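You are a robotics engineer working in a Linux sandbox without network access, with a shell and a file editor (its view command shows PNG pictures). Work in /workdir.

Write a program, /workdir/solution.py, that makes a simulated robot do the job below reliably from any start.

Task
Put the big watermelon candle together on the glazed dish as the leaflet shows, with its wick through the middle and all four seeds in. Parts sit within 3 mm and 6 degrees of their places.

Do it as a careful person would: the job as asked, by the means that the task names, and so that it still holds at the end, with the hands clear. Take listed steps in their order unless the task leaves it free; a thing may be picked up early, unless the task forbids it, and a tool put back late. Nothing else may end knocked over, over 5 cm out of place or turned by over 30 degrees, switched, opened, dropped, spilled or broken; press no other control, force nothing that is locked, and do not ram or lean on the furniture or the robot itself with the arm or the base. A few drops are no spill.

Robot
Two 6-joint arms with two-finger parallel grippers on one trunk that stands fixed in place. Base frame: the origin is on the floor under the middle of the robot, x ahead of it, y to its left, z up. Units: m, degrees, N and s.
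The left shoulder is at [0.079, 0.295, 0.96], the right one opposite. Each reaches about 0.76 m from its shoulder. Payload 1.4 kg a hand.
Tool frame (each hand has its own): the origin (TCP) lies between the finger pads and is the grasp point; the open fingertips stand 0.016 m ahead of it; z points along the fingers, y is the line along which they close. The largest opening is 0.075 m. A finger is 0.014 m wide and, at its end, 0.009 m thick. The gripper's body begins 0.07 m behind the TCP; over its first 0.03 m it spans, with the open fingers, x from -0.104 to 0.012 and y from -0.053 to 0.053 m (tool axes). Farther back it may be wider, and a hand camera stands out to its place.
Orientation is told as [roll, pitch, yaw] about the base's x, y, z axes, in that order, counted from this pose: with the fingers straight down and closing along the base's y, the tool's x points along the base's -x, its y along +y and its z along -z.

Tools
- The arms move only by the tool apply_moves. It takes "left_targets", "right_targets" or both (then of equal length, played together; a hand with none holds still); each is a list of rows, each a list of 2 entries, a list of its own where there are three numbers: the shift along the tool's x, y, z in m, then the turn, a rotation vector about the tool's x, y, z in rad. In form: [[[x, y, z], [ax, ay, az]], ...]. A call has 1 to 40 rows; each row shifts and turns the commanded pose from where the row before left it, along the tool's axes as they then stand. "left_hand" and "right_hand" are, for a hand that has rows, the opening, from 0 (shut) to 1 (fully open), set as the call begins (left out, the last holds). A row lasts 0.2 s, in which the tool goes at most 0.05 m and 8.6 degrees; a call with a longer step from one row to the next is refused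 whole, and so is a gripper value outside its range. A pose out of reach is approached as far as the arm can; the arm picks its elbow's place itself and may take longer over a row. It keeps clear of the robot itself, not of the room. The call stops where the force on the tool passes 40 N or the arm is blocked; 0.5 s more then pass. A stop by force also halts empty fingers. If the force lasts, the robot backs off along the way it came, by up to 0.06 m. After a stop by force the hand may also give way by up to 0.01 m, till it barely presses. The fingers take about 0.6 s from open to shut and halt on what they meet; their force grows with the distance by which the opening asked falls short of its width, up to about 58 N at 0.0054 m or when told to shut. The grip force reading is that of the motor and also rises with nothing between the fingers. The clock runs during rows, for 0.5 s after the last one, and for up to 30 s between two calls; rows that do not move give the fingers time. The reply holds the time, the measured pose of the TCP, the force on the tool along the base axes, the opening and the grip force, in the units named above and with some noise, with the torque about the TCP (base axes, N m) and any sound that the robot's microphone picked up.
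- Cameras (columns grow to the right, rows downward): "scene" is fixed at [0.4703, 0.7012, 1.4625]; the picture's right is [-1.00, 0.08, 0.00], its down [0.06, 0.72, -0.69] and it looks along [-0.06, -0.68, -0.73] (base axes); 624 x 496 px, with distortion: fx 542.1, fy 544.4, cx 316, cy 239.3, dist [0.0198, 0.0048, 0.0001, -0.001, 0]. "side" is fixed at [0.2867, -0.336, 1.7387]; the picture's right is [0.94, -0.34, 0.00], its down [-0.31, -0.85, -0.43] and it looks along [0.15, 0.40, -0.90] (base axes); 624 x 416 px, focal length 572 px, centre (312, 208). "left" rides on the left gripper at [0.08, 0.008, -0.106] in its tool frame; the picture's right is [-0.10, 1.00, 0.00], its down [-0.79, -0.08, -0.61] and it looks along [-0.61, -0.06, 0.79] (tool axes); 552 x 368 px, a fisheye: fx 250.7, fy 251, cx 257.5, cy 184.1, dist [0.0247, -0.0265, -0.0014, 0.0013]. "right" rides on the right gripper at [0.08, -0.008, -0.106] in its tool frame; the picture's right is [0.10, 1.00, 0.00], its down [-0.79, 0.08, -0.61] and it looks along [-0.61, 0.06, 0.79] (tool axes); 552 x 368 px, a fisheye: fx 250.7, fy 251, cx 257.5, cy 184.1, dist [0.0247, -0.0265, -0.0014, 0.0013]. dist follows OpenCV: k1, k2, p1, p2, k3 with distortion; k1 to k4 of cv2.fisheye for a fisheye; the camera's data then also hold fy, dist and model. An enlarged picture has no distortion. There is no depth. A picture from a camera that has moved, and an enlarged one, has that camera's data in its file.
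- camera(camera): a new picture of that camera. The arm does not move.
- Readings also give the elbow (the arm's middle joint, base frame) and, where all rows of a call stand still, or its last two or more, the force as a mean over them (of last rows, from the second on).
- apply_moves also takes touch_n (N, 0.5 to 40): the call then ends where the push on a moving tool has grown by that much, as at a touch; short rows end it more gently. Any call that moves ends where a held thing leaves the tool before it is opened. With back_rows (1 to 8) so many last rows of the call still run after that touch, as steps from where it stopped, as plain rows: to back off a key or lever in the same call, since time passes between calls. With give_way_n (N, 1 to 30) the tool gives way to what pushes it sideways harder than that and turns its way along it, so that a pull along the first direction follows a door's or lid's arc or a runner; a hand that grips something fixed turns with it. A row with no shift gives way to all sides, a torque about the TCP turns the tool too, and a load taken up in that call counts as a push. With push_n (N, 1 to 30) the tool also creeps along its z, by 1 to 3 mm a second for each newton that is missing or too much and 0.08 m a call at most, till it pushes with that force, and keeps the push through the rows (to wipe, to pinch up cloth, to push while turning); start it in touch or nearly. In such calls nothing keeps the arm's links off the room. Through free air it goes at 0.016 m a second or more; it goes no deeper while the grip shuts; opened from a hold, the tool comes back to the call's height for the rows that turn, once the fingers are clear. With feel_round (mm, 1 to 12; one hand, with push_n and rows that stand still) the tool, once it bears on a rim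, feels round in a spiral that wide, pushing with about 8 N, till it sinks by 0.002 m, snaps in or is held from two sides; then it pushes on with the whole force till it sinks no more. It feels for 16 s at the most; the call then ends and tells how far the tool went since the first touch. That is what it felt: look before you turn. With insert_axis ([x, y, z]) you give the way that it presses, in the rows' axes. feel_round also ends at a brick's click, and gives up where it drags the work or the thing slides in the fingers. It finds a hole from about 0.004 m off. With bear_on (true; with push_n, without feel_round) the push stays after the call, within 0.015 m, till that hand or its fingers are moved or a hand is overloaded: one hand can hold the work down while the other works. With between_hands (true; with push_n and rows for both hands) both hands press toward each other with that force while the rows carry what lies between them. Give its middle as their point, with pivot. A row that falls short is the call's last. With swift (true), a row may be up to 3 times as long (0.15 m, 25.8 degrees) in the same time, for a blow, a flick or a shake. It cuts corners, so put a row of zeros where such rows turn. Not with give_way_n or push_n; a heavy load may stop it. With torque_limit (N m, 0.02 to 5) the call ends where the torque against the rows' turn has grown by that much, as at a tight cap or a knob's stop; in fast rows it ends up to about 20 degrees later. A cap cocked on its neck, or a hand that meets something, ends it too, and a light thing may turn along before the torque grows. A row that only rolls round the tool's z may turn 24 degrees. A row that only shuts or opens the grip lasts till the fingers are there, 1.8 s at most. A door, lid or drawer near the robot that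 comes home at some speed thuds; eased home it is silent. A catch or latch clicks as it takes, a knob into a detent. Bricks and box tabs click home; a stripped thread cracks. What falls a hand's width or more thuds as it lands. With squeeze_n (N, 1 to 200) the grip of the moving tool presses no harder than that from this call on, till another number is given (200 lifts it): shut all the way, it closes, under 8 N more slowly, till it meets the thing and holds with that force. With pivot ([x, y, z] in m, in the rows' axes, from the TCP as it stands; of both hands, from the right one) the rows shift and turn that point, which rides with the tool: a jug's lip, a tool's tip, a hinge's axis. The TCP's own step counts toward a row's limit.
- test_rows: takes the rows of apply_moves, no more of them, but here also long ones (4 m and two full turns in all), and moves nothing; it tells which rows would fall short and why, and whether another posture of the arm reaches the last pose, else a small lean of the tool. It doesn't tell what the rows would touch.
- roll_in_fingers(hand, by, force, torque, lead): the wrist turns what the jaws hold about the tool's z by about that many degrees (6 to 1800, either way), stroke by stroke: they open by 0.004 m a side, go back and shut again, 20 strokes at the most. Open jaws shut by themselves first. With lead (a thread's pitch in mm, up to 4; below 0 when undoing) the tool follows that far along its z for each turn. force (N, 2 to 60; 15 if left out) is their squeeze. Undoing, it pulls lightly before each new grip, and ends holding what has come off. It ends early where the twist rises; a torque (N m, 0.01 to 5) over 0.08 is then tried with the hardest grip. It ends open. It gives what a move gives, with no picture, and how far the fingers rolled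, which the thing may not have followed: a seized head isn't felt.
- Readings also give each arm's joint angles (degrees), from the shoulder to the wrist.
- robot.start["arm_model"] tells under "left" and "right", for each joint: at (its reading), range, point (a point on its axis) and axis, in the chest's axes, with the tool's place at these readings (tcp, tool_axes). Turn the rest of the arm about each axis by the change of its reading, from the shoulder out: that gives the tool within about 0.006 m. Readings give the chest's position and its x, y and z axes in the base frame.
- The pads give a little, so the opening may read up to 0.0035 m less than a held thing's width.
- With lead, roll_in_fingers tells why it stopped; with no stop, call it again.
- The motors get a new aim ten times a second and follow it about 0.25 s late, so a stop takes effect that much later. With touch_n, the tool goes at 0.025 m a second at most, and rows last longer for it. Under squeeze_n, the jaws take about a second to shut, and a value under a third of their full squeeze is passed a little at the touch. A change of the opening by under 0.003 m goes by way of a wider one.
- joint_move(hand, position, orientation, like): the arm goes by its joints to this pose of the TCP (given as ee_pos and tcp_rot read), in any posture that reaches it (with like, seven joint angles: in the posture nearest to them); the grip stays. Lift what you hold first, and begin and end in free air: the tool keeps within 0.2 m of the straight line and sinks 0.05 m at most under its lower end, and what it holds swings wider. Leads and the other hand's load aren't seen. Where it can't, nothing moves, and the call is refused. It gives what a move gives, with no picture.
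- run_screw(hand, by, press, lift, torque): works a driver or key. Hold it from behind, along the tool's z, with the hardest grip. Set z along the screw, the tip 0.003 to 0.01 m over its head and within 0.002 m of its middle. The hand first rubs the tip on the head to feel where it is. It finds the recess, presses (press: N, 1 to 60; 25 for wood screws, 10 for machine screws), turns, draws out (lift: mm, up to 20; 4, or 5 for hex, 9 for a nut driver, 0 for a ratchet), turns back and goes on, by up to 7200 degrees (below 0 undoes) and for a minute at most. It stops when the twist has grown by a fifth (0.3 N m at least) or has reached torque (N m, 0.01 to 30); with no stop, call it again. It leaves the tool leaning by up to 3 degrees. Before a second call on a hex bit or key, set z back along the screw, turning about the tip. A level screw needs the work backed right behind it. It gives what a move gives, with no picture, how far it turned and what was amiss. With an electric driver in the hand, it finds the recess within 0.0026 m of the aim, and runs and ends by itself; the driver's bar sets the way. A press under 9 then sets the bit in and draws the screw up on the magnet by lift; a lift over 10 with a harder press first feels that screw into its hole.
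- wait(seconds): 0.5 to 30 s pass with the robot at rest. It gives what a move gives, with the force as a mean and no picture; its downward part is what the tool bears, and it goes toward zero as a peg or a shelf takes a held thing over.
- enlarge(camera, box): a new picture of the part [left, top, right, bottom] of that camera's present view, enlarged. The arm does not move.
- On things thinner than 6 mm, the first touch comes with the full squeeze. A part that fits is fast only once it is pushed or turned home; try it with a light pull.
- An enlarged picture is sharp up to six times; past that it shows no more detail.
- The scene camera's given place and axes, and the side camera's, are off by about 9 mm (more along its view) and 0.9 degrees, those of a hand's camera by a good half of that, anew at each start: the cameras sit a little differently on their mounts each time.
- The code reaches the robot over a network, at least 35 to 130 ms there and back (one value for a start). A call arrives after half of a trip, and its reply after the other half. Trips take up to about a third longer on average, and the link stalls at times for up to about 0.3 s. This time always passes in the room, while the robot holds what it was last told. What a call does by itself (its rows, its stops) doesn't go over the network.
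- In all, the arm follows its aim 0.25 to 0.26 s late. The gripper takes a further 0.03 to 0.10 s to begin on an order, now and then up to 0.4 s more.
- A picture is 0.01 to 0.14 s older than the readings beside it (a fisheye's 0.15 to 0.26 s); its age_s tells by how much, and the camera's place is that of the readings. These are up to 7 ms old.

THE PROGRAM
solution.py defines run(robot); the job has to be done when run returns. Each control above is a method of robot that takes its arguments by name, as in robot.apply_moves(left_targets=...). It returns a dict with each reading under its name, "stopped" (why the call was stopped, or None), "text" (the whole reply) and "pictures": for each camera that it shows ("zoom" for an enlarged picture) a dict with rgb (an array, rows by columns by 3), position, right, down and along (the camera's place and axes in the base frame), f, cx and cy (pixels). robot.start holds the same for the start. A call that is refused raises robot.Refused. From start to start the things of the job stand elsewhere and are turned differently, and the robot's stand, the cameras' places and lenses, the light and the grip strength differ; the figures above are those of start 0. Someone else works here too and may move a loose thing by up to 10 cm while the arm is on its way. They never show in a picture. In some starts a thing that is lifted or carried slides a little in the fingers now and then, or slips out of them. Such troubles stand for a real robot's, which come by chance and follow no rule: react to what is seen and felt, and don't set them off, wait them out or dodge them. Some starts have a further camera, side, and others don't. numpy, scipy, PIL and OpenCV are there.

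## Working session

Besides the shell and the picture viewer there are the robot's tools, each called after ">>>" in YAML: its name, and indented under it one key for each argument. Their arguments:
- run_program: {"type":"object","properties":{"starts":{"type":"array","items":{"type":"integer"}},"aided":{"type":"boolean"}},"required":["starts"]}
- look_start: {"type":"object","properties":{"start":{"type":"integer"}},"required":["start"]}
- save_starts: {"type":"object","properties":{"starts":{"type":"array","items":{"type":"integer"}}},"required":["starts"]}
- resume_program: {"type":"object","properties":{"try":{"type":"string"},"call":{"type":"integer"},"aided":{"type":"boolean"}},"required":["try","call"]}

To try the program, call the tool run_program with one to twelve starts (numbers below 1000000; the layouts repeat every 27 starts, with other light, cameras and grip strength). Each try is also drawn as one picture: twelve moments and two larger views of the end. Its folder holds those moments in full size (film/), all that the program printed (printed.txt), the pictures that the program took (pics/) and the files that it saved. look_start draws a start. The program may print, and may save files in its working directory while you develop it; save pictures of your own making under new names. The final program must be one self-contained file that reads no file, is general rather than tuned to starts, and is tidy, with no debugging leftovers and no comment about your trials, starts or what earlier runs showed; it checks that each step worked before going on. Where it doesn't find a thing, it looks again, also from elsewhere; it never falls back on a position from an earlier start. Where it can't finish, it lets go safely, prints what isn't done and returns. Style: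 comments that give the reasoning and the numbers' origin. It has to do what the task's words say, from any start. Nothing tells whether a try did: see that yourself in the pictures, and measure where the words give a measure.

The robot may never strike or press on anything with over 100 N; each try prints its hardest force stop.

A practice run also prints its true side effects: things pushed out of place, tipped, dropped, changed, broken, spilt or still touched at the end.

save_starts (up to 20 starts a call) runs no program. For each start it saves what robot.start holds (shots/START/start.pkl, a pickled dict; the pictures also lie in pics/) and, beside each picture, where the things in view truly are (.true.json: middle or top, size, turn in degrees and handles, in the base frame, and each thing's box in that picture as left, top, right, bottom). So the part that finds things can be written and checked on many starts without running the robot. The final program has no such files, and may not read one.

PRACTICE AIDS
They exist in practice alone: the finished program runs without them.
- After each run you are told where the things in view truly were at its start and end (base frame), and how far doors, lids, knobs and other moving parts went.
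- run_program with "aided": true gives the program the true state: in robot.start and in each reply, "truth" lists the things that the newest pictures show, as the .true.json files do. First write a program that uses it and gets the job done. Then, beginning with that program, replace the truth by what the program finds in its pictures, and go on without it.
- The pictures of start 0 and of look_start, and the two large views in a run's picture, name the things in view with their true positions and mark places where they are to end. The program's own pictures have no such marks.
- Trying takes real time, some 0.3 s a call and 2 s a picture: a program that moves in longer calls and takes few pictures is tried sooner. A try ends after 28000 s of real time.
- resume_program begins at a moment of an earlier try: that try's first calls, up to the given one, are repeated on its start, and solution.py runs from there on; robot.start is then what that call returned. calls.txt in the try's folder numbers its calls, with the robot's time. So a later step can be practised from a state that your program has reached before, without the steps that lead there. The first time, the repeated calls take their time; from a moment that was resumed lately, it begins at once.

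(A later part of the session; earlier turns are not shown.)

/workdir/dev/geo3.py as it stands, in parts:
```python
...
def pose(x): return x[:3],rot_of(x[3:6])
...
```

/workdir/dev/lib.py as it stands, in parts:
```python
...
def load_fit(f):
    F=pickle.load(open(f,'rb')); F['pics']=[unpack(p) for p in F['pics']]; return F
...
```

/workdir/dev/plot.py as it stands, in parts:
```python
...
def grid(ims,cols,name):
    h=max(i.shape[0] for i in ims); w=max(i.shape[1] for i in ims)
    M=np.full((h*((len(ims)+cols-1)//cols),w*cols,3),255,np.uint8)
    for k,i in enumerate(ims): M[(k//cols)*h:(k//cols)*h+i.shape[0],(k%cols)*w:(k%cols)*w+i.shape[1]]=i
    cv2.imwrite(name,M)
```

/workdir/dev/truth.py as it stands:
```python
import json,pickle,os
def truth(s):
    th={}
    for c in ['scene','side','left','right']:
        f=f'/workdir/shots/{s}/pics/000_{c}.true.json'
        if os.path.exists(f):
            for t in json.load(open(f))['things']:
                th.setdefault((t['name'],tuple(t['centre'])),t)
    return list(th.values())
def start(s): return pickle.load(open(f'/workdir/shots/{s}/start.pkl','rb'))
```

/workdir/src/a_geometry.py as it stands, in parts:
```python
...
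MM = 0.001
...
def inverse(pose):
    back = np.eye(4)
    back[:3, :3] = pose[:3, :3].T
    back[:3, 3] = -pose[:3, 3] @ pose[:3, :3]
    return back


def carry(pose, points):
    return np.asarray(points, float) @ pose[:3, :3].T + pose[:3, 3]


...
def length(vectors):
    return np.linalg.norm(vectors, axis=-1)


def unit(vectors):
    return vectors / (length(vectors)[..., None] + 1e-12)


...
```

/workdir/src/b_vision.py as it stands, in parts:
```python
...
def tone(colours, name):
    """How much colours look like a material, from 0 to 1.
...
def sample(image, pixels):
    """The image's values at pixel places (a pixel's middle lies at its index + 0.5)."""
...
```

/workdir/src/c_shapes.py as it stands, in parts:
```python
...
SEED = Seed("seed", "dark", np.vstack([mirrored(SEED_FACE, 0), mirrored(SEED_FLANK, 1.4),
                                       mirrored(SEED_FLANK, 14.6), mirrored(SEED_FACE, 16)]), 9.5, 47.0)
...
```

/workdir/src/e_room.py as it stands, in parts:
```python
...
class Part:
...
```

```bash
cd /workdir; cat src/i_hands.py src/j_job.py
```

```text
# ---------------------------------------------------------------------------------------------
# Taking and putting
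# ---------------------------------------------------------------------------------------------

PADS = shift(z=12.5 * MM)  # where the pads bear on a part
SQUEEZE = {RIND: 25, PITH: 25, WICK: 10, HEART: 25, SEED: 30}
# How far off its aim a part may land, in mm. The heart's funnel will centre the wick.
LANDING = {RIND: 0.9, PITH: 0.9, WICK: 2.0, HEART: 0.9, SEED: 1.3}


class Hands:
    def __init__(self, room, arms, eyes):
        self.room, self.arms, self.eyes = room, arms, eyes

    def go(self, arm, goal):
        """Takes an arm to a pose in free air; the other arm first gets out of its way."""
        for other in self.arms:
            if other is not arm:
                self.park(other)
        self._travel(arm, goal)

    def park(self, arm):
        if not is_parked(arm):
            self._travel(arm, PARKING[arm.hand])

    def _travel(self, arm, goal):
        for q in Planner(self.room, self.arms, arm.held).route(arm, goal, arm.opening):
            arm.glide(q)

    def look(self, arm):
        """A wide picture. It renews the calibration here, and shows if anything has been moved."""
        picture = arm.look()
        self.eyes.take_bearings(arm, picture, arm.links)
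        for part in self.room.parts[1:]:
            if part.base is None and not part.lost and self.eyes.is_gone(part, picture):
                part.lost = True
        return picture

    def views(self, point, distance, count, *tried):
        """Brings a hand's camera to look at the point from one side after another."""
        for arm, tool in Planner(self.room, self.arms).viewpoints(point, distance, count, tried):
            if arm.opening < MAX_OPENING - 5 * MM:
                arm.open_to(MAX_OPENING)
            self.go(arm, tool)
            yield arm

    # Taking

    def _refit(self, part, picture, spread, reach):
        """Measures again a part that is at rest."""
        fit = self.eyes.fit(part, picture, spread, reach)
        for x, y in ((1, 0), (0, 1), (-1, 0), (0, -1)):
            if fit.support < 0.7:  # it may have caught on a shadow's edge
                guess = shift(x * reach / 3, y * reach / 3) @ part.pose
                fit = max(fit, self.eyes.fit(part, picture, spread, reach, guess), key=support_of)
        if fit.support < 0.55:
            part.checked = False
            raise Trouble(f"the {part.shape.name} is not where it was seen")
        return fit

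    def take(self, part, hold):
        arm = hold.arm
        arm.take_aim()
        arm.open_to(hold.opening)
        rise = part.top + HOVER - lowest_tip(part.pose @ hold.grip)
        self.go(arm, raised(part.pose @ hold.grip, rise))
        self.look(arm)
        for other in self.room.parts:
            if other.lost:
                raise Trouble(f"the {other.shape.name} is no longer where it was")
        fit = self._refit(part, arm.zoom(part.solid, 8 * MM), self.eyes.at_rest(part, 4), 5 * MM)
        part.pose = fit.pose
        arm.settle(raised(part.pose @ hold.grip, rise), TIPS, within(3, 8, 3))
        arm.settle(part.pose @ hold.grip, TIPS, within(2.2, 1.5, 2.5))
        doubt = fit.covariance + np.diag(spread_of(0.6, 0.3, 0.2) ** 2)  # as the hand has moved
        part.pose = self._refit(part, arm.zoom(part.solid, 6 * MM), doubt, 2.5 * MM).pose
        arm.settle(part.pose @ hold.grip, TIPS, within(2.7, 1.8, 3))
        arm.open_to(0, SQUEEZE[part.shape])
        # The pads give by up to 3.5 mm.
        if not max(0.4 * MM, hold.width - 4.5 * MM) < arm.opening < hold.width + 3 * MM:
            part.checked = False
            raise Trouble(f"the fingers shut to {arm.opening / MM:.1f} mm on the {part.shape.name}")
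        # The pads centre and square the part; along them it stays as it was seen.
        off = gap(PADS, inverse(arm.tool) @ part.pose @ hold.grip @ PADS) * [1, 0, 1, 0, 1, 0]
        arm.held, arm.in_hand = part, nudged(PADS, off) @ inverse(hold.grip @ PADS)
        arm.empty_below = max(0.3 * MM, 0.4 * arm.opening)
        part.base = None
        arm.rise(0.02)
        self._check_held(arm, arm.zoom(carry(arm.tool @ arm.in_hand, part.shape.solid), 5 * MM))

    def _check_held(self, arm, picture):
        """Measures how the part lies in the fingers, in which it may slide and swing."""
        part = arm.held
        part.pose = arm.tool @ arm.in_hand
        # It slides along the pads and swings about them, a rim also across them. The wick's
        # little disc tells its distance too poorly to show a slide.
        pads = arm.tool @ PADS
        slide = 0.1 * MM if part.shape is WICK else 1.5 * MM
        spread = covariance_along(pads, [slide, 0.5 * MM, slide, 2.5 * DEG, 3 * DEG, 1.5 * DEG])
        lever = np.eye(6)
        lever[:3, 3:] = np.cross(np.eye(3), part.pose[:3, 3] - pads[:3, 3]).T
        spread = lever @ spread @ lever.T
        fit = self.eyes.fit(part, picture, spread, 4 * MM)
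        if fit.support < 0.7:  # it may have slid much farther than it usually does
            fit = max(fit, self.eyes.fit(part, picture, 16 * spread, 10 * MM), key=support_of)
        if fit.support < 0.4:
            raise Trouble(f"the {part.shape.name} is not in the fingers as it was")
        part.pose = fit.pose
        arm.in_hand = inverse(arm.tool) @ fit.pose

    # Putting

    def _line_up(self, arm, end, height, base, seat):
        """Holds the part over its seat on the base, and gives where one picture shows that to be."""
        part, foot = arm.held, arm.in_hand[:3, 3]
        arm.settle(raised(end, height) @ inverse(arm.in_hand), foot, within(2.5, 3, 2.5))
        part.pose = arm.tool @ arm.in_hand
        picture = arm.zoom(np.vstack([part.solid, base.solid]), 3 * MM)
        self._check_held(arm, picture)
        end = self._refit(base, picture, self.eyes.at_rest(base, 3), 4 * MM).pose @ seat
        arm.settle(raised(end, height) @ inverse(arm.in_hand), foot, within(1.2, 3, 2))
        return end

    @staticmethod
    def _lower(arm, end, allowed):
        """Lowers the part till it bears; gives how far over the end it then is.

        The forces read are too rough to feel so light a touch. But the joints are soft: when the
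        part bears, the hand stays behind its command. The last two millimetres are left to the
        shoulder alone, as other joints would go on after the touch and drag the part.
        """
        def miss(turn=0.0):
            return gap(end, arm.calibration.tool(arm.links + turn * SHOULDER) @ arm.in_hand)[:3]

        def reaches(goal):
            arm.step(goal, arm.in_hand[:3, 3], within(0.5, 1.5, 1.5), free=False)
            return gap(goal, arm.tool)[2] < 6 * MM

        goal = end @ inverse(arm.in_hand)
        for height in np.array([40, 12]) * MM:
            if miss()[2] > height + 8 * MM and not reaches(raised(goal, height)):
                return miss()[2]
        for tries_left in (3, 2, 1, 0):
            if not reaches(arm.calibration.tool(arm.joints(goal) - 0.3 * DEG * SHOULDER)):
                return miss()[2]
            way = miss(DEG) - miss()
            landing = miss() - way * miss()[2] / way[2]
            if not tries_left or length(landing) < allowed * (1.6 - 0.2 * tries_left):
                break
            reaches(raised(goal, 10 * MM))  # the joints scatter, so another go may land better
        for _ in range(4):
            if arm.sink():
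                break
        return miss()[2]

    def put(self, arm, end, rise, base):
        """Puts the part into the candle, coming down by the rise."""
        part, seat = arm.held, inverse(base.pose) @ end
        self.go(arm, raised(end, rise) @ inverse(arm.in_hand))
        for _ in range(3):
            # The wick's foot is seen against the floor that it is to stand on only when near it.
            for height in (rise, 10 * MM) if part.shape is WICK else (rise,):
                end = self._line_up(arm, end, height, base, seat)
            # Whatever a part can catch on is 5 mm or more over its seat; the wick may have slid.
            short = self._lower(arm, end, LANDING[part.shape] * MM)
            print("  short", round(short / MM, 1), gap(end, arm.tool @ arm.in_hand) / spread_of(1, 1, 1))
            if short < (12 if part.shape is WICK else 3.5) * MM:
                part.base = base
                self.let_go(arm, base.pose @ seat)
                return
            arm.rise(rise - short)
        raise Trouble(f"the {part.shape.name} stops {short / MM:.0f} mm short of its place")

    def put_down(self, arm, end):
        part = arm.held
        self.go(arm, raised(end, HOVER) @ inverse(arm.in_hand))
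        arm.settle(raised(end, HOVER) @ inverse(arm.in_hand), arm.in_hand[:3, 3], within(4, 4, 2.5))
        self._lower(arm, end, 5 * MM)
        part.checked = False
        self.let_go(arm, end)

    def let_go(self, arm, pose):
        part, arm.held = arm.held, None
        part.pose = pose
        self.withdraw(arm, part.top)

    def withdraw(self, arm, top):
        """Opens the fingers a little, and rises till they are over the height."""
        arm.open_to(arm.opening + 2 * LET_GO + 1 * MM)
        for _ in range(3):
            if lowest_tip(arm.tool) < top + HOVER / 2:
                arm.rise(top + HOVER - lowest_tip(arm.tool))


# ---------------------------------------------------------------------------------------------
# The job
# ---------------------------------------------------------------------------------------------

# Poses from which the left hand looks; the right hand's are their mirror images.
OVERLOOK = [(0.33, 0.17, 0.95, -25), (0.30, 0.10, 0.97, 0), (0.36, 0.14, 0.97, -60)]
# From the dish: x, y, the height, the heading and the pitch. They turn every joint well, as the
# calibration needs, and see each place from several sides.
SURVEY = [(-0.09, 0.14, 0.95, -25, 5), (-0.03, 0.10, 0.90, 0, 0), (-0.01, 0.03, 0.87, -95, 12),
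          (0.09, 0.06, 0.88, -20, 25), (0.0, 0.06, 0.87, 40, 18), (0.06, 0.26, 0.88, 0, 20),
          (0.03, 0.27, 0.87, 75, 5), (-0.05, 0.30, 0.89, -65, 10), (-0.05, 0.27, 0.90, 0, -5)]
# The leaflet's steps after the dish, which is there already, and what each part goes on.
ORDER = [RIND, PITH, WICK, HEART] + [SEED] * 4
BASES = {RIND: DISH, PITH: RIND, WICK: PITH, HEART: PITH, SEED: HEART}


class Job:
    def __init__(self, robot):
        self.robot = robot
        self.arms = [Arm(robot, hand) for hand in SIDE]
        for arm in self.arms:
            arm.take_aim()
            arm.open_to(MAX_OPENING)
            arm.glide(arm.joints(PARKING[arm.hand]))
        self.room = Room(self.find_board())
        self.eyes = Eyes(self.room)
        self.hands = Hands(self.room, self.arms, self.eyes)
        self.leads = {}     # for each shape, further places where it may have been spotted
        self.upset = False  # whether the last step failed halfway

    def find_board(self):
        """The board's middle, by the dish on it, seen from high over anything on the table."""
        for (x, y, z, heading), arm in itertools.product(OVERLOOK, self.arms):
            side = SIDE[arm.hand]
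            arm.glide(arm.joints(shift(x, side * y, z) @ tool_turn(side * heading * DEG, 5 * DEG)))
            picture = arm.look()
            dish = spot_dish(picture)
            if dish is not None:
                room = Room(np.array([dish[0], dish[1], BOARD_TOP]) - DISH_ON_BOARD)
                Eyes(room).find_grey(arm, picture)
                if Eyes(room).take_bearings(arm, picture, arm.links):
                    # The shoulder's seeming shift is the board's; the calibration starts anew.
                    board = room.board - np.append(arm.calibration.errors[6:8], 0)
                    arm.calibration = Calibration(arm.hand, arm.calibration.mount)
                    return board
            arm.glide(arm.joints(PARKING[arm.hand]))
        raise Trouble("the dish and its board are not to be seen")

    def survey_poses(self, arm):
        side, planner = SIDE[arm.hand], Planner(self.room, self.arms)
        for x, y, z, heading, pitch in SURVEY:
            place = self.room.board + DISH_ON_BOARD + [x, side * y, z - BOARD_TOP]
            inward = unit((arm_root(arm.hand) - place) * [1, 1, 0])
            for pull, more in sorted(itertools.product(np.arange(0, 0.2, 0.01), (0, 8, 16)),
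                                     key=lambda pair: pair[0] + 0.004 * pair[1]):
                tool = shift(*place + pull * inward) @ tool_turn(side * heading * DEG, (pitch + more) * DEG)
                if planner.joint_strain(arm, tool) < 2 and planner.clearance(arm, tool, MAX_OPENING) > 0.04:
                    yield tool
                    break

    def survey(self):
        """Calibrates both arms; gives wide pictures of everything on the table."""
        pictures = []
        for arm in self.arms:
            waiting, mounted = [], bool(arm.calibration.sights)
            arm.open_to(MAX_OPENING)
            for tool in self.survey_poses(arm):
                self.hands.go(arm, tool)
                if not mounted:
                    self.eyes.find_grey(arm, arm.look())
                    mounted = self.eyes.find_mount(arm)
                    if not mounted:
                        continue
                waiting.append((arm.look(), arm.links))
                if self.eyes.take_bearings(arm, *waiting[-1]):
                    pictures.append(waiting.pop()[0])
            pictures += [picture for picture, links in waiting
                         if self.eyes.take_bearings(arm, picture, links)]
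            if len(arm.calibration.sights) < 5:
                raise Trouble(f"the {arm.hand} camera does not make out the board")
        return pictures

    # Finding the parts

    def parts_of(self, shape):
        return [part for part in self.room.parts if part.shape is shape]

    def take_stock(self):
        """Spots the parts, the big ones first, as they hide the small ones."""
        pictures = self.survey()
        for shape in (RIND, HEART, PITH):
            self.leads[shape] = candidates(self.room, pictures, shape)
            for pose in self.leads[shape]:
                part = Part(shape, pose)
                whole = [each for each in pictures if each.sees(each.pixels(part.solid)).mean() > 0.9]
                whole.sort(key=lambda picture: length(picture.eye - part.middle))
                if any(self.eyes.recognise(part, picture) for picture in whole[:3]):
                    self.room.parts.append(part)
                    break
        self.eyes.find_leaflet(pictures)
        for shape in (SEED, WICK):
            self.leads[shape] = candidates(self.room, pictures, shape)
            for _ in range(min(len(self.leads[shape]), ORDER.count(shape))):
                self.room.parts.append(Part(shape, self.leads[shape].pop(0)))

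    def examine(self, part):
        """Looks closely at a part that is only spotted, if need be from a second side."""
        for arm in self.hands.views(part.middle, 0.055 + part.shape.radius + part.shape.height / 4, 2):
            self.hands.look(arm)
            if self.eyes.recognise(part, arm.zoom(part.solid, 8 * MM + 0.3 * part.shape.radius)):
                part.lost = False
                return True
        return False

    def _leads(self, shape, lost):
        """Where to look for a part: round where it was lost, then ever more widely."""
        if lost is not None:
            place = lost.middle * [1, 1, 0] + BOARD_TOP * UP
            pictures = [self.hands.look(arm) for arm in self.hands.views(place, 0.15, 4)]
            near = [pose for pose in candidates(self.room, pictures, shape)
                    if length(pose[:3, 3] - place) < 0.25]
            yield from near[:3]
        leads, self.leads[shape] = self.leads[shape], []
        yield from leads[:3]
        yield from candidates(self.room, self.survey(), shape)[:4]

    def search(self, shape, lost=None):
        """Finds a part of this shape that is not on the map."""
        for pose in self._leads(shape, lost):
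            part = Part(shape, pose)
            self.room.parts.append(part)
            try:
                found = self.examine(part)
            finally:
                self.room.parts.remove(part)
            if found:
                self.room.parts = [each for each in self.room.parts if each is not lost] + [part]
                return
        raise Trouble(f"the {shape.name} is not found")

    def bring_map_up_to_date(self, shape):
        """Sees to it that no part is missing, and that those of this shape are measured."""
        for _ in range(12):
            lost = [part for part in self.room.parts if part.lost]
            missing = [each for each in ORDER if len(self.parts_of(each)) < ORDER.count(each)]
            unchecked = [part for part in self.parts_of(shape) if not part.checked]
            if lost:
                self.search(lost[0].shape, lost[0])
            elif missing:
                self.search(missing[0])
            elif unchecked:
                part = min(unchecked, key=lambda part: length(part.middle - self.busy_arm().tool[:3, 3]))
                part.lost = not self.examine(part)
            else:
                return
        raise Trouble("the parts are not where they are seen")

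    # Building

    def busy_arm(self):
        return min(self.arms, key=is_parked)

    def goals(self, shape, base):
        """A function that lists the (pose, cost) places on the base for a part at some pose."""
        # It goes on the dish's axis as far as half of its 2 mm of play allows, so that the
        # small misses don't add up.
        inward = gap(base.pose, self.room.dish.pose)[:3] * [1, 1, 0]
        seat = shift(*carry(base.pose, [0, 0, shape.seat]) + unit(inward) * min(length(inward), 1 * MM))

        def cost(yaw):
            # A hand turns by 90 degrees either way, so pockets in line with an arm are best filled.
            return (shape is HEART) * sum(
                math.sin(2 * (yaw - bearing(seat[:3, 3] - arm_root(hand)))) ** 2 for hand in SIDE)

        return lambda pose: [(seat @ spin("z", yaw), cost(yaw)) for yaw in bearing(pose[:, 0]) + HEADINGS]

    def next_seed(self, heart, rise):
        """The seed and pocket to begin with, so that all pairs together are easiest."""
        seeds = self.parts_of(SEED)
        pockets = [heart.pose @ spin("z", k * math.pi / 2) @ shift(HEART.POCKET_RADIUS, 0, SEED.seat)
                   @ spin("z", math.pi) for k in range(4)]
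        pockets = [pocket for pocket in pockets if all(
            length(gap(pocket, seed.pose)[:3]) > 0.01 for seed in seeds if seed.base)]
        costs = {}
        for seed in (seed for seed in seeds if seed.base is None):
            planner = Planner(self.room, self.arms, seed)
            costs[seed] = [planner.finish(seed.pose, lambda _, pocket=pocket: [(pocket, 0)], rise)[0]
                           for pocket in pockets]
        pairings = [list(zip(costs, order)) for order in itertools.permutations(range(len(pockets)))]
        pairs = min(pairings, key=lambda pairs: sum(min(costs[seed][k], 15) for seed, k in pairs))
        seed, k = min(pairs, key=lambda pair: min(costs[pair[0]][pair[1]], 15)
                      + 20 * length(pair[0].middle - self.busy_arm().tool[:3, 3]))
        return seed, lambda _: [(pockets[k], 0)]

    def move_one(self, shape, base):
        """Moves a loose part of the shape onto the base, or to a place on the way there."""
        in_the_way = [base] + (self.parts_of(WICK) if shape is HEART else [])
        rise = max(part.top for part in in_the_way) - base.pose[2, 3] - shape.seat + 7 * MM
        if shape is SEED:
            part, goals = self.next_seed(base, rise)
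        else:
            part, goals = self.parts_of(shape)[0], self.goals(shape, base)
        hold, end, final = Planner(self.room, self.arms, part).transfer(goals, rise)
        self.hands.take(part, hold)
        if final:
            self.hands.put(hold.arm, end, rise, base)
            self.check_seat(part, hold.arm)
        else:
            self.hands.put_down(hold.arm, end)

    def check_seat(self, part, arm):
        """Measures a part that has just been let go, if need be from other sides too."""
        base, seat, dish = part.base, inverse(part.base.pose) @ part.pose, self.room.dish
        for arm in itertools.chain([arm], self.hands.views(part.middle, 0.1, 2, arm.camera)):
            frame = base.solid if part.shape is SEED else dish.solid
            pose = self.eyes.seated_pose(part, arm.zoom(np.vstack([part.solid, frame]), 3 * MM))
            if pose is not None:
                break
        else:
            part.base, part.lost = None, True
            raise Trouble(f"the {part.shape.name} is not seen in its place")
        part.pose, off = pose, gap(base.pose @ seat, pose)
        # The task allows 3 mm and 6 degrees; the measure is good to a sixth of that.
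        if part.shape is WICK:
            is_off = length(off[:2]) > 5 * MM  # the heart's funnel takes in nearly twice that
        elif part.shape is SEED:
            is_off = length(off[:2]) > 2.6 * MM or abs(off[5]) > 5 * DEG
        else:
            is_off = length(off[:2]) > 1.5 * MM and length(gap(dish.pose, pose)[:2]) > 2.2 * MM
        if is_off:
            part.base = None
            raise Trouble(f"the {part.shape.name} sits {length(off[:2]) / MM:.1f} mm off its place")
        if part.shape is HEART:
            wick = self.parts_of(WICK)[0]
            wick.base, wick.pose = part, shift(*gap(wick.pose, part.pose)[:2]) @ wick.pose

    def recover(self):
        """After a step has failed: nothing in the fingers, and these clear of everything."""
        for arm in self.arms:
            arm.take_aim()
            if arm.held:
                self.hands.put_down(arm, Planner(self.room, self.arms, arm.held).aside(arm))
            elif not is_parked(arm):
                near = [top for x, y, radius, top in self.room.posts()
                        if length(arm.tool[:2, 3] - [x, y]) < radius + 0.05]
                self.hands.withdraw(arm, max(near, default=BOARD_TOP))

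    def build(self):
        for step, shape in enumerate(ORDER):
            base = self.parts_of(BASES[shape])[0]
            for attempt in itertools.count():
                if sum(part.base is not None for part in self.room.parts) > step:
                    break
                if attempt == 10:
                    raise Trouble(f"the {shape.name} could not be put in")
                try:
                    if self.upset:
                        self.recover()
                        self.upset = False
                    self.bring_map_up_to_date(shape)
                    self.move_one(shape, base)
                except Trouble as trouble:
                    print(trouble)
                    self.upset = True
```

```bash
cd /workdir; cat dev/lib.py dev/hooks.py dev/run_dev.py dev/build.sh dev/ed.py dev/s6.py dev/cl.sh; ls dev runs
```

```text
import glob,pickle,sys
for f in sorted(glob.glob('/workdir/src/[a-y]_*.py')): exec(compile(open(f).read(),f,'exec'))
from plot import grid,panel
from truth import truth
np.set_printoptions(precision=2,suppress=True,linewidth=200)
U6=np.array([MM]*3+[DEG]*3)
def show(pic,items=(),k=1.0,text='',gain=110,mask=True):
    im=np.clip(pic.colours[...,::-1]*gain,0,255).astype(np.uint8).copy()
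    if mask: im[(cv2.dilate(pic.hidden,np.ones((3,3)))>0)&(pic.hidden==0)]=(0,255,255)
    im=cv2.resize(im,None,fx=k,fy=k,interpolation=cv2.INTER_CUBIC if k>1 else cv2.INTER_AREA)
    for edges,pose in items:
        for e in edges(carry(inverse(pose),pic.eye)):
            uv=pic.pixels(carry(pose,e.points))
            if len(uv):
                for u in uv[pic.sees(uv)]*k: im[max(0,int(u[1]-.5)):int(u[1]+1.5),max(0,int(u[0]-.5)):int(u[0]+1.5)]=(255,0,255)
    cv2.putText(im,text,(4,14),0,.45,(255,255,255),1); return im
def unpack(d):
    p=Picture.__new__(Picture); p.__dict__.update(d); p.colours=cv2.imdecode(d['colours'],-1).astype(np.float32)/100; p.hidden=cv2.imdecode(d['hidden'],-1); g=p.colours[...,1]; p.burnt=cv2.imdecode(d['burnt'],-1) if 'burnt' in d else (g>.96*g.max()).astype(np.uint8); return p
def pack(p): return dict(p.__dict__, colours=cv2.imencode(".png", np.clip(p.colours * 100 + .5, 0, 255).astype(np.uint8))[1], hidden=cv2.imencode(".png", p.hidden)[1], burnt=cv2.imencode(".png", p.burnt)[1])
SH={'rind':RIND,'pith':PITH,'heart':HEART,'wick':WICK,'seed':SEED,'dish':DISH}
def load_survey(f):
    S=pickle.load(open(f,'rb')); T=list({(t['name'],tuple(t['centre'])):t for t in S['truth']}.values())
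    d=S['board']+DISH_ON_BOARD-[t['centre'] for t in T if 'dish' in t['name']][0]; d[2]=0
    return [unpack(p) for p in S['pics']],Room(S['board']),T,d
def load_fit(f):
    F=pickle.load(open(f,'rb')); F['pics']=[unpack(p) for p in F['pics']]; return F
def load_ck(f):
    class U(pickle.Unpickler):
        def persistent_load(s,k): return None if k=='robot' else globals()[k]
    return U(open(f,'rb')).load()
def agree(pic,edges,pose,k=1.5,text='',gain=130):
    """green: agreeing, red: not, with the found place in blue"""
    im=show(pic,(),k,text,gain); scale=pic.scale_at(pose[:3,3]); px=max(2.5,.55*MM*scale)
    for e in edges(carry(inverse(pose),pic.eye)):
        if not len(e.points): continue
        pts,n,pl,fd=find_edges(pic,pose,e,px); uv=pic.pixels(carry(pose,pts))
        for u,nn,p,f in zip(uv,n,pl,fd):
            ok=f and abs((p-u)@nn)<.48*px
            cv2.circle(im,tuple((u*k).astype(int).tolist()),1,(0,255,0) if ok else (0,0,255),-1)
            if f and not ok: cv2.circle(im,tuple((p*k).astype(int).tolist()),1,(255,0,0),-1)
    return im

# ---- development hooks ----
import pickle, time, sys, traceback
np.set_printoptions(precision=1, suppress=True, linewidth=200)
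FITS = []; CALLS = [0]; TRUTH = {}
class Spy:
    def __init__(s, r): SPY.append(s); s.r = r; s.start = r.start; s.Refused = r.Refused; s.log = open("calls.log", "w")
    def __getattr__(s, name):
        def f(**kw):
            CALLS[0] += 1; out = getattr(s.r, name)(**kw)
            if out.get("truth") and out.get("pictures"): TRUTH["now"] = out["truth"]; TRUTH.setdefault("all", []).extend(out["truth"])
            h = "left" if "left_targets" in kw else "right"
            s.log.write(f"{CALLS[0]} {name} {sys._getframe(1).f_code.co_name}<{'<'.join(x.name for x in traceback.extract_stack()[-3:-8:-1])} " + (f"{h} n={len(kw[h + '_targets'])} t={out['time']} p={out[h + '_ee_pos']} F={out[h + '_force']} w={out[h + '_gripper_width']} g={out[h + '_grip_force']} {out['stopped'] or ''} {out.get('sound') or out.get('sounds') or ''}" if name == "apply_moves" else "") + "\n"); s.log.flush()
            return out
        return f
def overlay(pic, items, text):
    im = np.clip(pic.colours[..., ::-1] * 125, 0, 255).astype(np.uint8).copy()
    im[(cv2.dilate(pic.hidden, np.ones((3, 3))) > 0) & (pic.hidden == 0)] = (0, 200, 200)
    for edges, pose, col in items:
        for e in edges(carry(inverse(pose), pic.eye)):
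            if len(e.points):
                uv = pic.pixels(carry(pose, e.points))
                for u in uv[pic.sees(uv)]: im[max(0, int(u[1] - .5)):int(u[1] + 1.5), max(0, int(u[0] - .5)):int(u[0] + 1.5)] = col
    cv2.putText(im, text, (4, 16), 0, .5, (0, 0, 0), 3); cv2.putText(im, text, (4, 16), 0, .5, (255, 255, 255), 1); return im
_fit_init = Fit.__init__
FL = open("fits.log", "w")
def _spy_fit(self, pictures, edges, guess, spread, reach):
    _fit_init(self, pictures, edges, guess, spread, reach)
    st = [x.name for x in traceback.extract_stack()[-2:-6:-1]]; fr = sys._getframe(1).f_locals; name = fr["shape"].name if "shape" in fr else ""
    FITS.append(1); tag = f"{CALLS[0]:04d}_{len(FITS):04d}_{name}_{st[1]}"
    FL.write(f"{tag} {st[2]} sup {self.support:.2f} n {self.seen} moved {gap(guess, self.pose) / spread_of(1, 1, 1)} at {self.pose[:3, 3] / MM}\n"); FL.flush()
    if name and not QUIET[0] and st[1] != "recognise":
        cv2.imwrite(f"fit_{tag}.jpg", overlay(pictures[-1], [(edges, guess, (255, 200, 0)), (edges, self.pose, (255, 0, 255))], f"{tag} {self.support:.2f}"))
        pickle.dump(dict(pics=[pack(p) for p in pictures], guess=guess, spread=spread, reach=reach, pose=self.pose, name=name, truth=TRUTH.get("now")), open(f"fit_{tag}.pkl", "wb"))
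QUIET = [False]
def pack(p): return dict(p.__dict__, colours=cv2.imencode(".png", np.clip(p.colours * 100 + .5, 0, 255).astype(np.uint8))[1], hidden=cv2.imencode(".png", p.hidden)[1], burnt=cv2.imencode(".png", p.burnt)[1])
Fit.__init__ = _spy_fit
_recognise = Eyes.recognise
def _spy_recognise(self, part, picture):
    guess = part.pose; ok = _recognise(self, part, picture); tag = f"{CALLS[0]:04d}_{len(FITS):04d}_{part.shape.name}_recognise"
    cv2.imwrite(f"fit_{tag}.jpg", overlay(picture, [(part.shape.edges, guess, (255, 200, 0)), (part.shape.edges, part.pose, (255, 0, 255))], f"{tag} {ok} {tilt_of(part.pose) / DEG:.0f}"))
    pickle.dump(dict(pics=[pack(picture)], guess=guess, pose=part.pose, name=part.shape.name, truth=TRUTH.get("now"), ok=ok), open(f"fit_{tag}.pkl", "wb")); return ok
Eyes.recognise = _spy_recognise
_land = Arm._land
LANDS = []
def _spy_land(self, commands, start, end, learning):
    q0, leads = self.q, self.leads.copy(); _land(self, commands, start, end, learning)
    LANDS.append(dict(call=CALLS[0], hand=self.hand, q0=q0, start=start, end=end, q=self.q, leads=leads, learning=max(learning), held=self.held and self.held.shape.name))
    SPY[0].log.write("     turn " + " ".join(f"{a / DEG:5.1f}" for a in end - start) + " miss " + " ".join(f"{a / DEG:5.2f}" for a in self.q - end) + f" mm {gap(tool_at(self.hand, end), tool_at(self.hand, self.q))[:3] / MM}\n")
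Arm._land = _spy_land
SPY = []
def guarded(f):
    def run(robot):
        try: f(robot)
        except Exception as e:
            print("EXC", repr(e), "at call", CALLS[0], "<".join(f"{x.name}:{x.lineno}" for x in traceback.extract_tb(e.__traceback__)[::-1][:6]))
        pickle.dump(LANDS, open("lands.pkl", "wb"))
    return run
import io
class _P(pickle.Pickler):
    def persistent_id(s, o):
        if isinstance(o, Spy): return "robot"
        if isinstance(o, (Shape, type)):
            for k, v in globals().items():
                if v is o and k[0] != "_" and (isinstance(o, Shape) or o.__module__ == Shape.__module__): return k
class _U(pickle.Unpickler):
    def persistent_load(s, k): return SPY[0] if k == "robot" else globals()[k]
def checkpoint(job, tag=""):
    with open(f"ck_{CALLS[0]:04d}{tag}.pkl", "wb") as f: _P(f).dump((job, CALLS[0], TRUTH.get("now")))
def restore(path):
    job, CALLS[0], TRUTH["now"] = _U(open(path, "rb")).load(); return job
RESUME = None
_move_one = Job.move_one
def _spy_move(self, shape, base):
    SPY[0].log.write(f"== move {shape.name}\n"); return _move_one(self, shape, base)
Job.move_one = _spy_move
_update = Job.bring_map_up_to_date
def _spy_update(self, shape): checkpoint(self); return _update(self, shape)
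Job.bring_map_up_to_date = _spy_update
_recover = Job.recover
def _spy_recover(self): checkpoint(self); return _recover(self)
Job.recover = _spy_recover
_survey = Job.survey
def _spy_survey(self):
    pictures = _survey(self)
    if not os.path.exists("survey.pkl"): pickle.dump(dict(pics=[pack(p) for p in pictures], board=self.room.board, truth=TRUTH.get("all")), open("survey.pkl", "wb"))
    return pictures
Job.survey = _spy_survey
_print = print
def print(*a): _print(CALLS[0], *a); SPY[0].log.write("== " + " ".join(map(str, a)) + "\n")
import os
@guarded
def run(robot):
    robot = Spy(robot)
    if RESUME: job = restore(RESUME)
    else: job = Job(robot); job.take_stock()
    job.build()
    for arm in job.arms: job.hands.park(arm)
#!/bin/sh
# build.sh [dev run file]: solution.py from the modules, with the hooks if a run file is given
cd /workdir
if [ -n "$1" ]; then cat src/[a-y]_*.py dev/hooks.py dev/$1 > solution.py; else cat src/*.py > solution.py; fi
python3 -m py_compile solution.py && wc -l solution.py
def sub(f,*pairs):
    f='/workdir/src/'+f if '/' not in f else f
    s=open(f).read()
    for a,b in zip(pairs[::2],pairs[1::2]):
        assert a in s,(f,a); s=s.replace(a,b)
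    open(f,'w').write(s)
def between(f,a,b,new):
    f='/workdir/src/'+f if '/' not in f else f
    s=open(f).read(); i=s.index(a); j=s.index(b,i) if b else len(s); open(f,'w').write(s[:i]+new+s[j:])
from lib import *
np.set_printoptions(precision=1)
ims=[]
for R in sorted(glob.glob('../runs/022_*')):
    last=None; rel=None; prevheld=False
    for f in sorted(glob.glob(f'{R}/fit_*seed__*.pkl')):
        call=f.split('fit_')[1][:4]
        if 'held' not in f: rel=None; continue
        if call==last: continue
        last=call; F=load_fit(f); p=F['pics'][0]
        if rel is None: rel=inverse(p.pose)@F['guess']; n=0
        n+=1
        if n>2: continue
        g=p.pose@rel; S=[]
        up=-p.pose[:3,1]
        for s in (0,2,4):
            d=Eyes.seed_shift(Part(SEED,shift(*-up*s*MM)@g),p); S.append(np.nan if d is None else d@up/MM-s)
            if s==0: d0=np.zeros(3) if d is None else d
        print(R[-7:],call,np.array(S),end=' | ' if n==1 else '\n')
        c=p.pixels(carry(g,SEED.middle)); im=show(p,[(SEED.edges,shift(*d0)@g)],1,gain=170); h=int(16*MM*p.scale_at(g[:3,3])); im=cv2.getRectSubPix(im,(2*h,2*h),tuple(c.tolist())); im=cv2.resize(im,(200,200)); cv2.putText(im,R[-7:]+' '+call,(4,14),0,.45,(255,255,255),1); ims.append(im)
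grid(ims,8,'/tmp/m.png')
# cl.sh from to : short call log
awk -v a=$1 -v b=$2 '/^[0-9]/{n=$1} n>=a && n<=b' calls.log | sed -E 's/apply_moves _call<(_command<_land<_spy_land<)?//; s/<(mount|run|<module>)[^ ]*//; s/ t=[0-9.]+//; s/, /,/g; s/ +/ /g' | cut -c1-${3:-130}
dev:
an6.py
an6b.py
an6c.py
an6d.py
an6e.py
an7.py
base.py
build.sh
cal1.pkl
cal1.py
cal2.py
cal3.py
cal4.pkl
cal4.py
cal5.py
cal6.py
cam.py
cl.sh
col.py
det.py
e1.py
e2.py
e3.py
ed.py
exp1.py
exp2.py
exp3.py
exp4.py
exp5.py
exp6.py
exp7.py
exp8.py
exp9.py
fing.pkl
fing.py
ft.py
geo1.py
geo2.py
geo3.py
geo4.py
geo5.py
hooks.py
kin.py
l1.py
l2.py
lay.py
lib.py
m.py
mont.py
mos.py
plan1.py
plot.py
run_aided.py
run_dev.py
run_self.py
s1.py
s2.py
s3.py
s4.py
s5.py
s6.py
seeds.pkl
sf.py
sl.py
sl2.py
sv
sv.py
t1.py
t2.py
t3.py
t4.py
t5.py
tr.py
truth.py

runs:
003_start0
004_start0
005_start0
005_start1
005_start2
006_start14
006_start7
007_start17
007_start20
007_start4
008_start19
009_start17
009_start4
010_start17
010_start4
011_start0
011_start11
011_start14
011_start16
011_start22
011_start23
011_start24
011_start3
011_start8
011_start9
012_start1
012_start4
013_start1
014_start1
015_start1
016_start1
017_start1
017_start3
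018_start3
019_start1
019_start24
019_start3
019_start4
020_start1
021_start1
022_start1
022_start24
022_start3
022_start4
022_start5
022_start6
```

```bash
cd /workdir/dev; OMP_NUM_THREADS=1 python3 s6.py
```

```text
_start1 0215 [-0.2 -0.4 -0.3] | _start1 0219 [1.4 1.5 1.5]
_start1 0238 [-0.9 -1.1 -1. ] | _start1 0242 [-0.9 -1.  -1. ]
_start1 0270 [-0.8 -0.9 -0.9] | _start1 0274 [-0.7 -0.9 -0.9]
_start1 0325 [-0.6 -0.8 -0.7] | _start1 0329 [-0.6 -0.7 -0.7]
start24 0201 [-0.2 -0.3 -0.3] | start24 0205 [-0.3 -0.4 -0.4]
start24 0227 [-0.7 -0.8 -0.7] | start24 0231 [-0.6 -0.8 -0.7]
start24 0251 [-0.4 -0.6 -0.6] | start24 0255 [-0.4 -0.5 -0.5]
_start3 0225 [-0.5 -0.6 -0.6] | _start3 0229 [-1.1 -1.7 -1.7]
_start4 0198 [-1. -1. -1.] | _start4 0202 [-1. -1. -1.]
_start5 0227 [-1.4 -1.5 -1.5] | _start5 0231 [-1.4 -1.4 -1.4]
_start5 0249 [-0.8 -0.9 -0.9] | _start5 0256 [-0.4 -0.5 -0.4]
_start6 0210 [-0.7 -0.8 -0.8] | _start6 0214 [-0.7 -0.9 -0.9]
_start6 0235 [-0.1 -0.2 -0.2] | _start6 0239 [-1.3 -1.5 -1.5]
_start6 0284 [-0.6 -0.7 -0.7] | _start6 0288 [-0.5 -0.6 -0.6]
_start6 0327 [ nan  nan -5.9] | _start6 0338 [ nan  nan -5.9]
```

View /tmp/m.png

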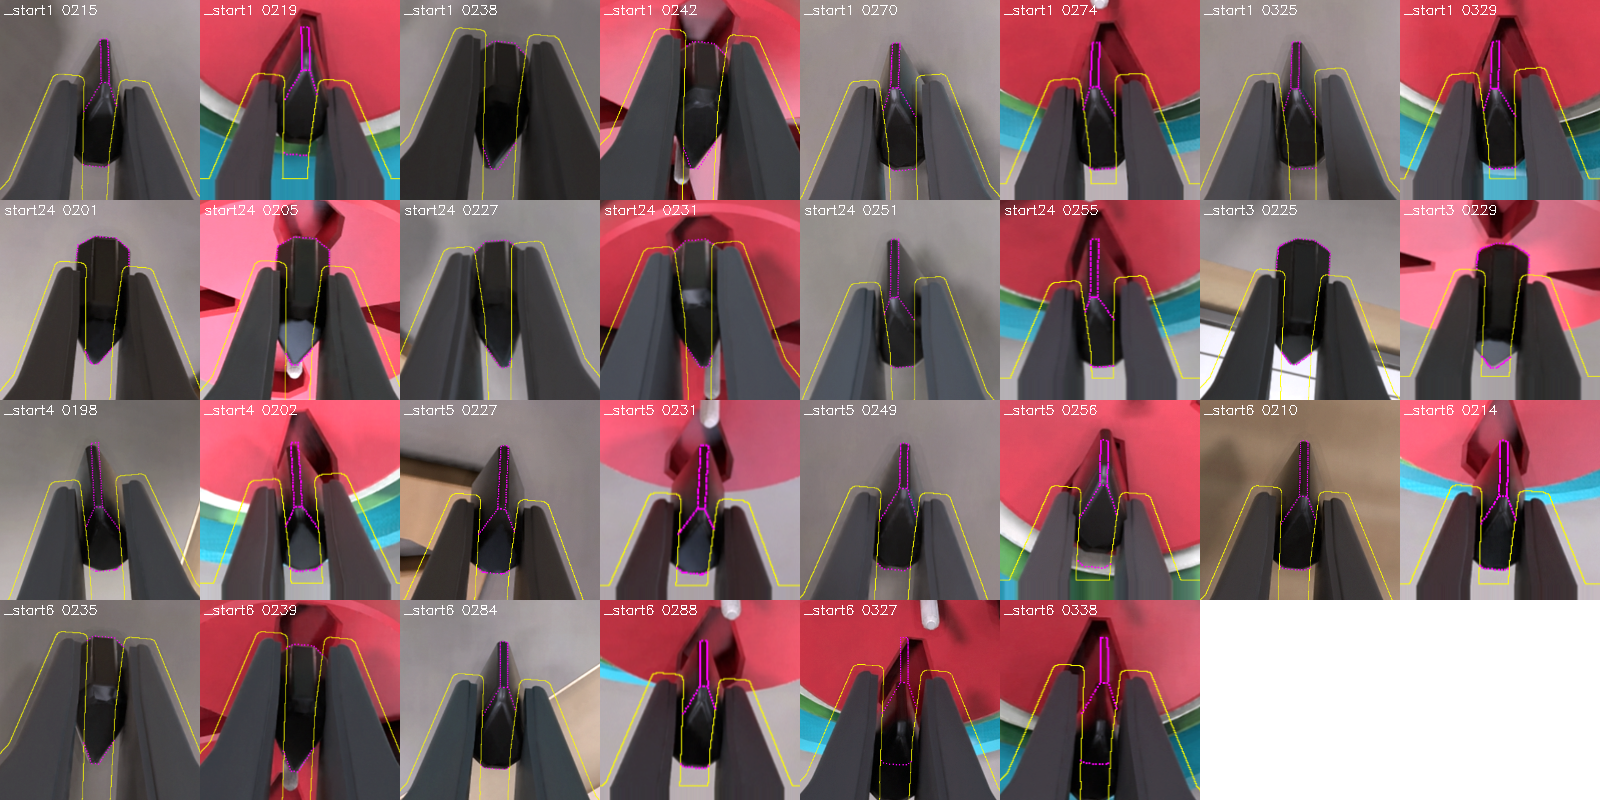

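```bash
cd /workdir/dev; cat plot.py; cat > s7.py <<'E'
from lib import *
np.set_printoptions(precision=1)
ims=[]; DATA=[]
for R in sorted(glob.glob('../runs/022_*')):
    last=None; rel=None
    for f in sorted(glob.glob(f'{R}/fit_*seed__*.pkl')):
        call=f.split('fit_')[1][:4]
        if 'held' not in f: rel=None; continue
        if call==last: continue
        last=call; F=load_fit(f); picture=p=F['pics'][0]
        if rel is None: rel=inverse(p.pose)@F['guess']; n=0
        n+=1
        if n>2: continue
        seed=Part(SEED,p.pose@rel)
        ray, across = unit(seed.middle - picture.eye), seed.pose[:3, 1]
        way = unit(np.cross(across, ray))
        way *= -np.sign(way @ picture.pose[:3, 1])  # from its cap toward its foot
        line = carry(seed.pose, SEED.solid * [1, 0, 1]) - picture.eye
        line = line / (line @ ray)[:, None] * length(seed.middle - picture.eye)
        cap, foot = line[(line @ way).argmin()], line[(line @ way).argmax()]
        size = round(length(foot - cap) / (0.1 * MM))  # the line is sampled each 0.1 mm
        points = picture.eye + cap + np.outer(np.arange(-70, size + 85) / size, foot - cap)
        pixels = picture.pixels(points + np.outer(np.linspace(-0.8, 0.8, 5) * MM, across)[:, None])
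        col=sample(picture.colours, pixels); t=tone(col,"black").max(0)
        im=np.full((130,400,3),255,np.uint8); im[:20,:len(t)]=np.clip(col.mean(0)[None,:,::-1]*150,0,255)[:,:400]
        cv2.polylines(im,[np.stack([np.arange(len(t)),125-t*100],1).astype(np.int32)],False,(0,0,0))
        for x in (70,70+size): cv2.line(im,(x,20),(x,130),(0,0,255))
        cv2.putText(im,R[-7:]+' '+call+f' {math.degrees(math.acos(-ray[2])):.0f}',(150,120),0,.45,(255,0,0),1); ims.append(im)
grid(ims,4,'/tmp/m.png')
E
OMP_NUM_THREADS=1 python3 s7.py
```

```text
import numpy as np, cv2
COL=[(200,0,0),(0,0,220),(0,150,0),(0,150,200),(200,0,200),(150,150,0),(0,0,0)]
def panel(series,title='',w=700,h=230,dots=True,lines=True):
    im=np.full((h,w,3),255,np.uint8)
    xs=np.concatenate([np.asarray(s[0],float) for s in series]); ys=np.concatenate([np.asarray(s[1],float) for s in series])
    x0,x1,y0,y1=np.nanmin(xs),np.nanmax(xs),np.nanmin(ys),np.nanmax(ys)
    if y1==y0:y1+=1
    if x1==x0:x1+=1
    P=lambda x,y:(int(55+(x-x0)/(x1-x0)*(w-65)),int(h-20-(y-y0)/(y1-y0)*(h-40)))
    for y in np.linspace(y0,y1,5):
        cv2.line(im,P(x0,y),P(x1,y),(225,225,225)); cv2.putText(im,f'{y:.3g}' if abs(y)<10 else f'{y:.2f}',(0,P(x0,y)[1]+4),0,0.38,(0,0,0))
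    for x in np.linspace(x0,x1,6):
        cv2.line(im,P(x,y0),P(x,y1),(225,225,225)); cv2.putText(im,f'{x:.3g}',(P(x,y0)[0]-15,h-4),0,0.38,(0,0,0))
    if y0<0<y1: cv2.line(im,P(x0,0),P(x1,0),(120,120,120))
    for i,(x,y) in enumerate(series):
        pts=[P(a,b) for a,b in zip(x,y) if np.isfinite(b)]
        if lines:
            for a,b in zip(pts,pts[1:]): cv2.line(im,a,b,COL[i%7],1,cv2.LINE_AA)
        if dots:
            for a in pts: cv2.circle(im,a,2,COL[i%7],-1)
    cv2.putText(im,title,(60,14),0,0.5,(0,0,0))
    return im
def grid(ims,cols,name):
    h=max(i.shape[0] for i in ims); w=max(i.shape[1] for i in ims)
    M=np.full((h*((len(ims)+cols-1)//cols),w*cols,3),255,np.uint8)
    for k,i in enumerate(ims): M[(k//cols)*h:(k//cols)*h+i.shape[0],(k%cols)*w:(k%cols)*w+i.shape[1]]=i
    cv2.imwrite(name,M)
```

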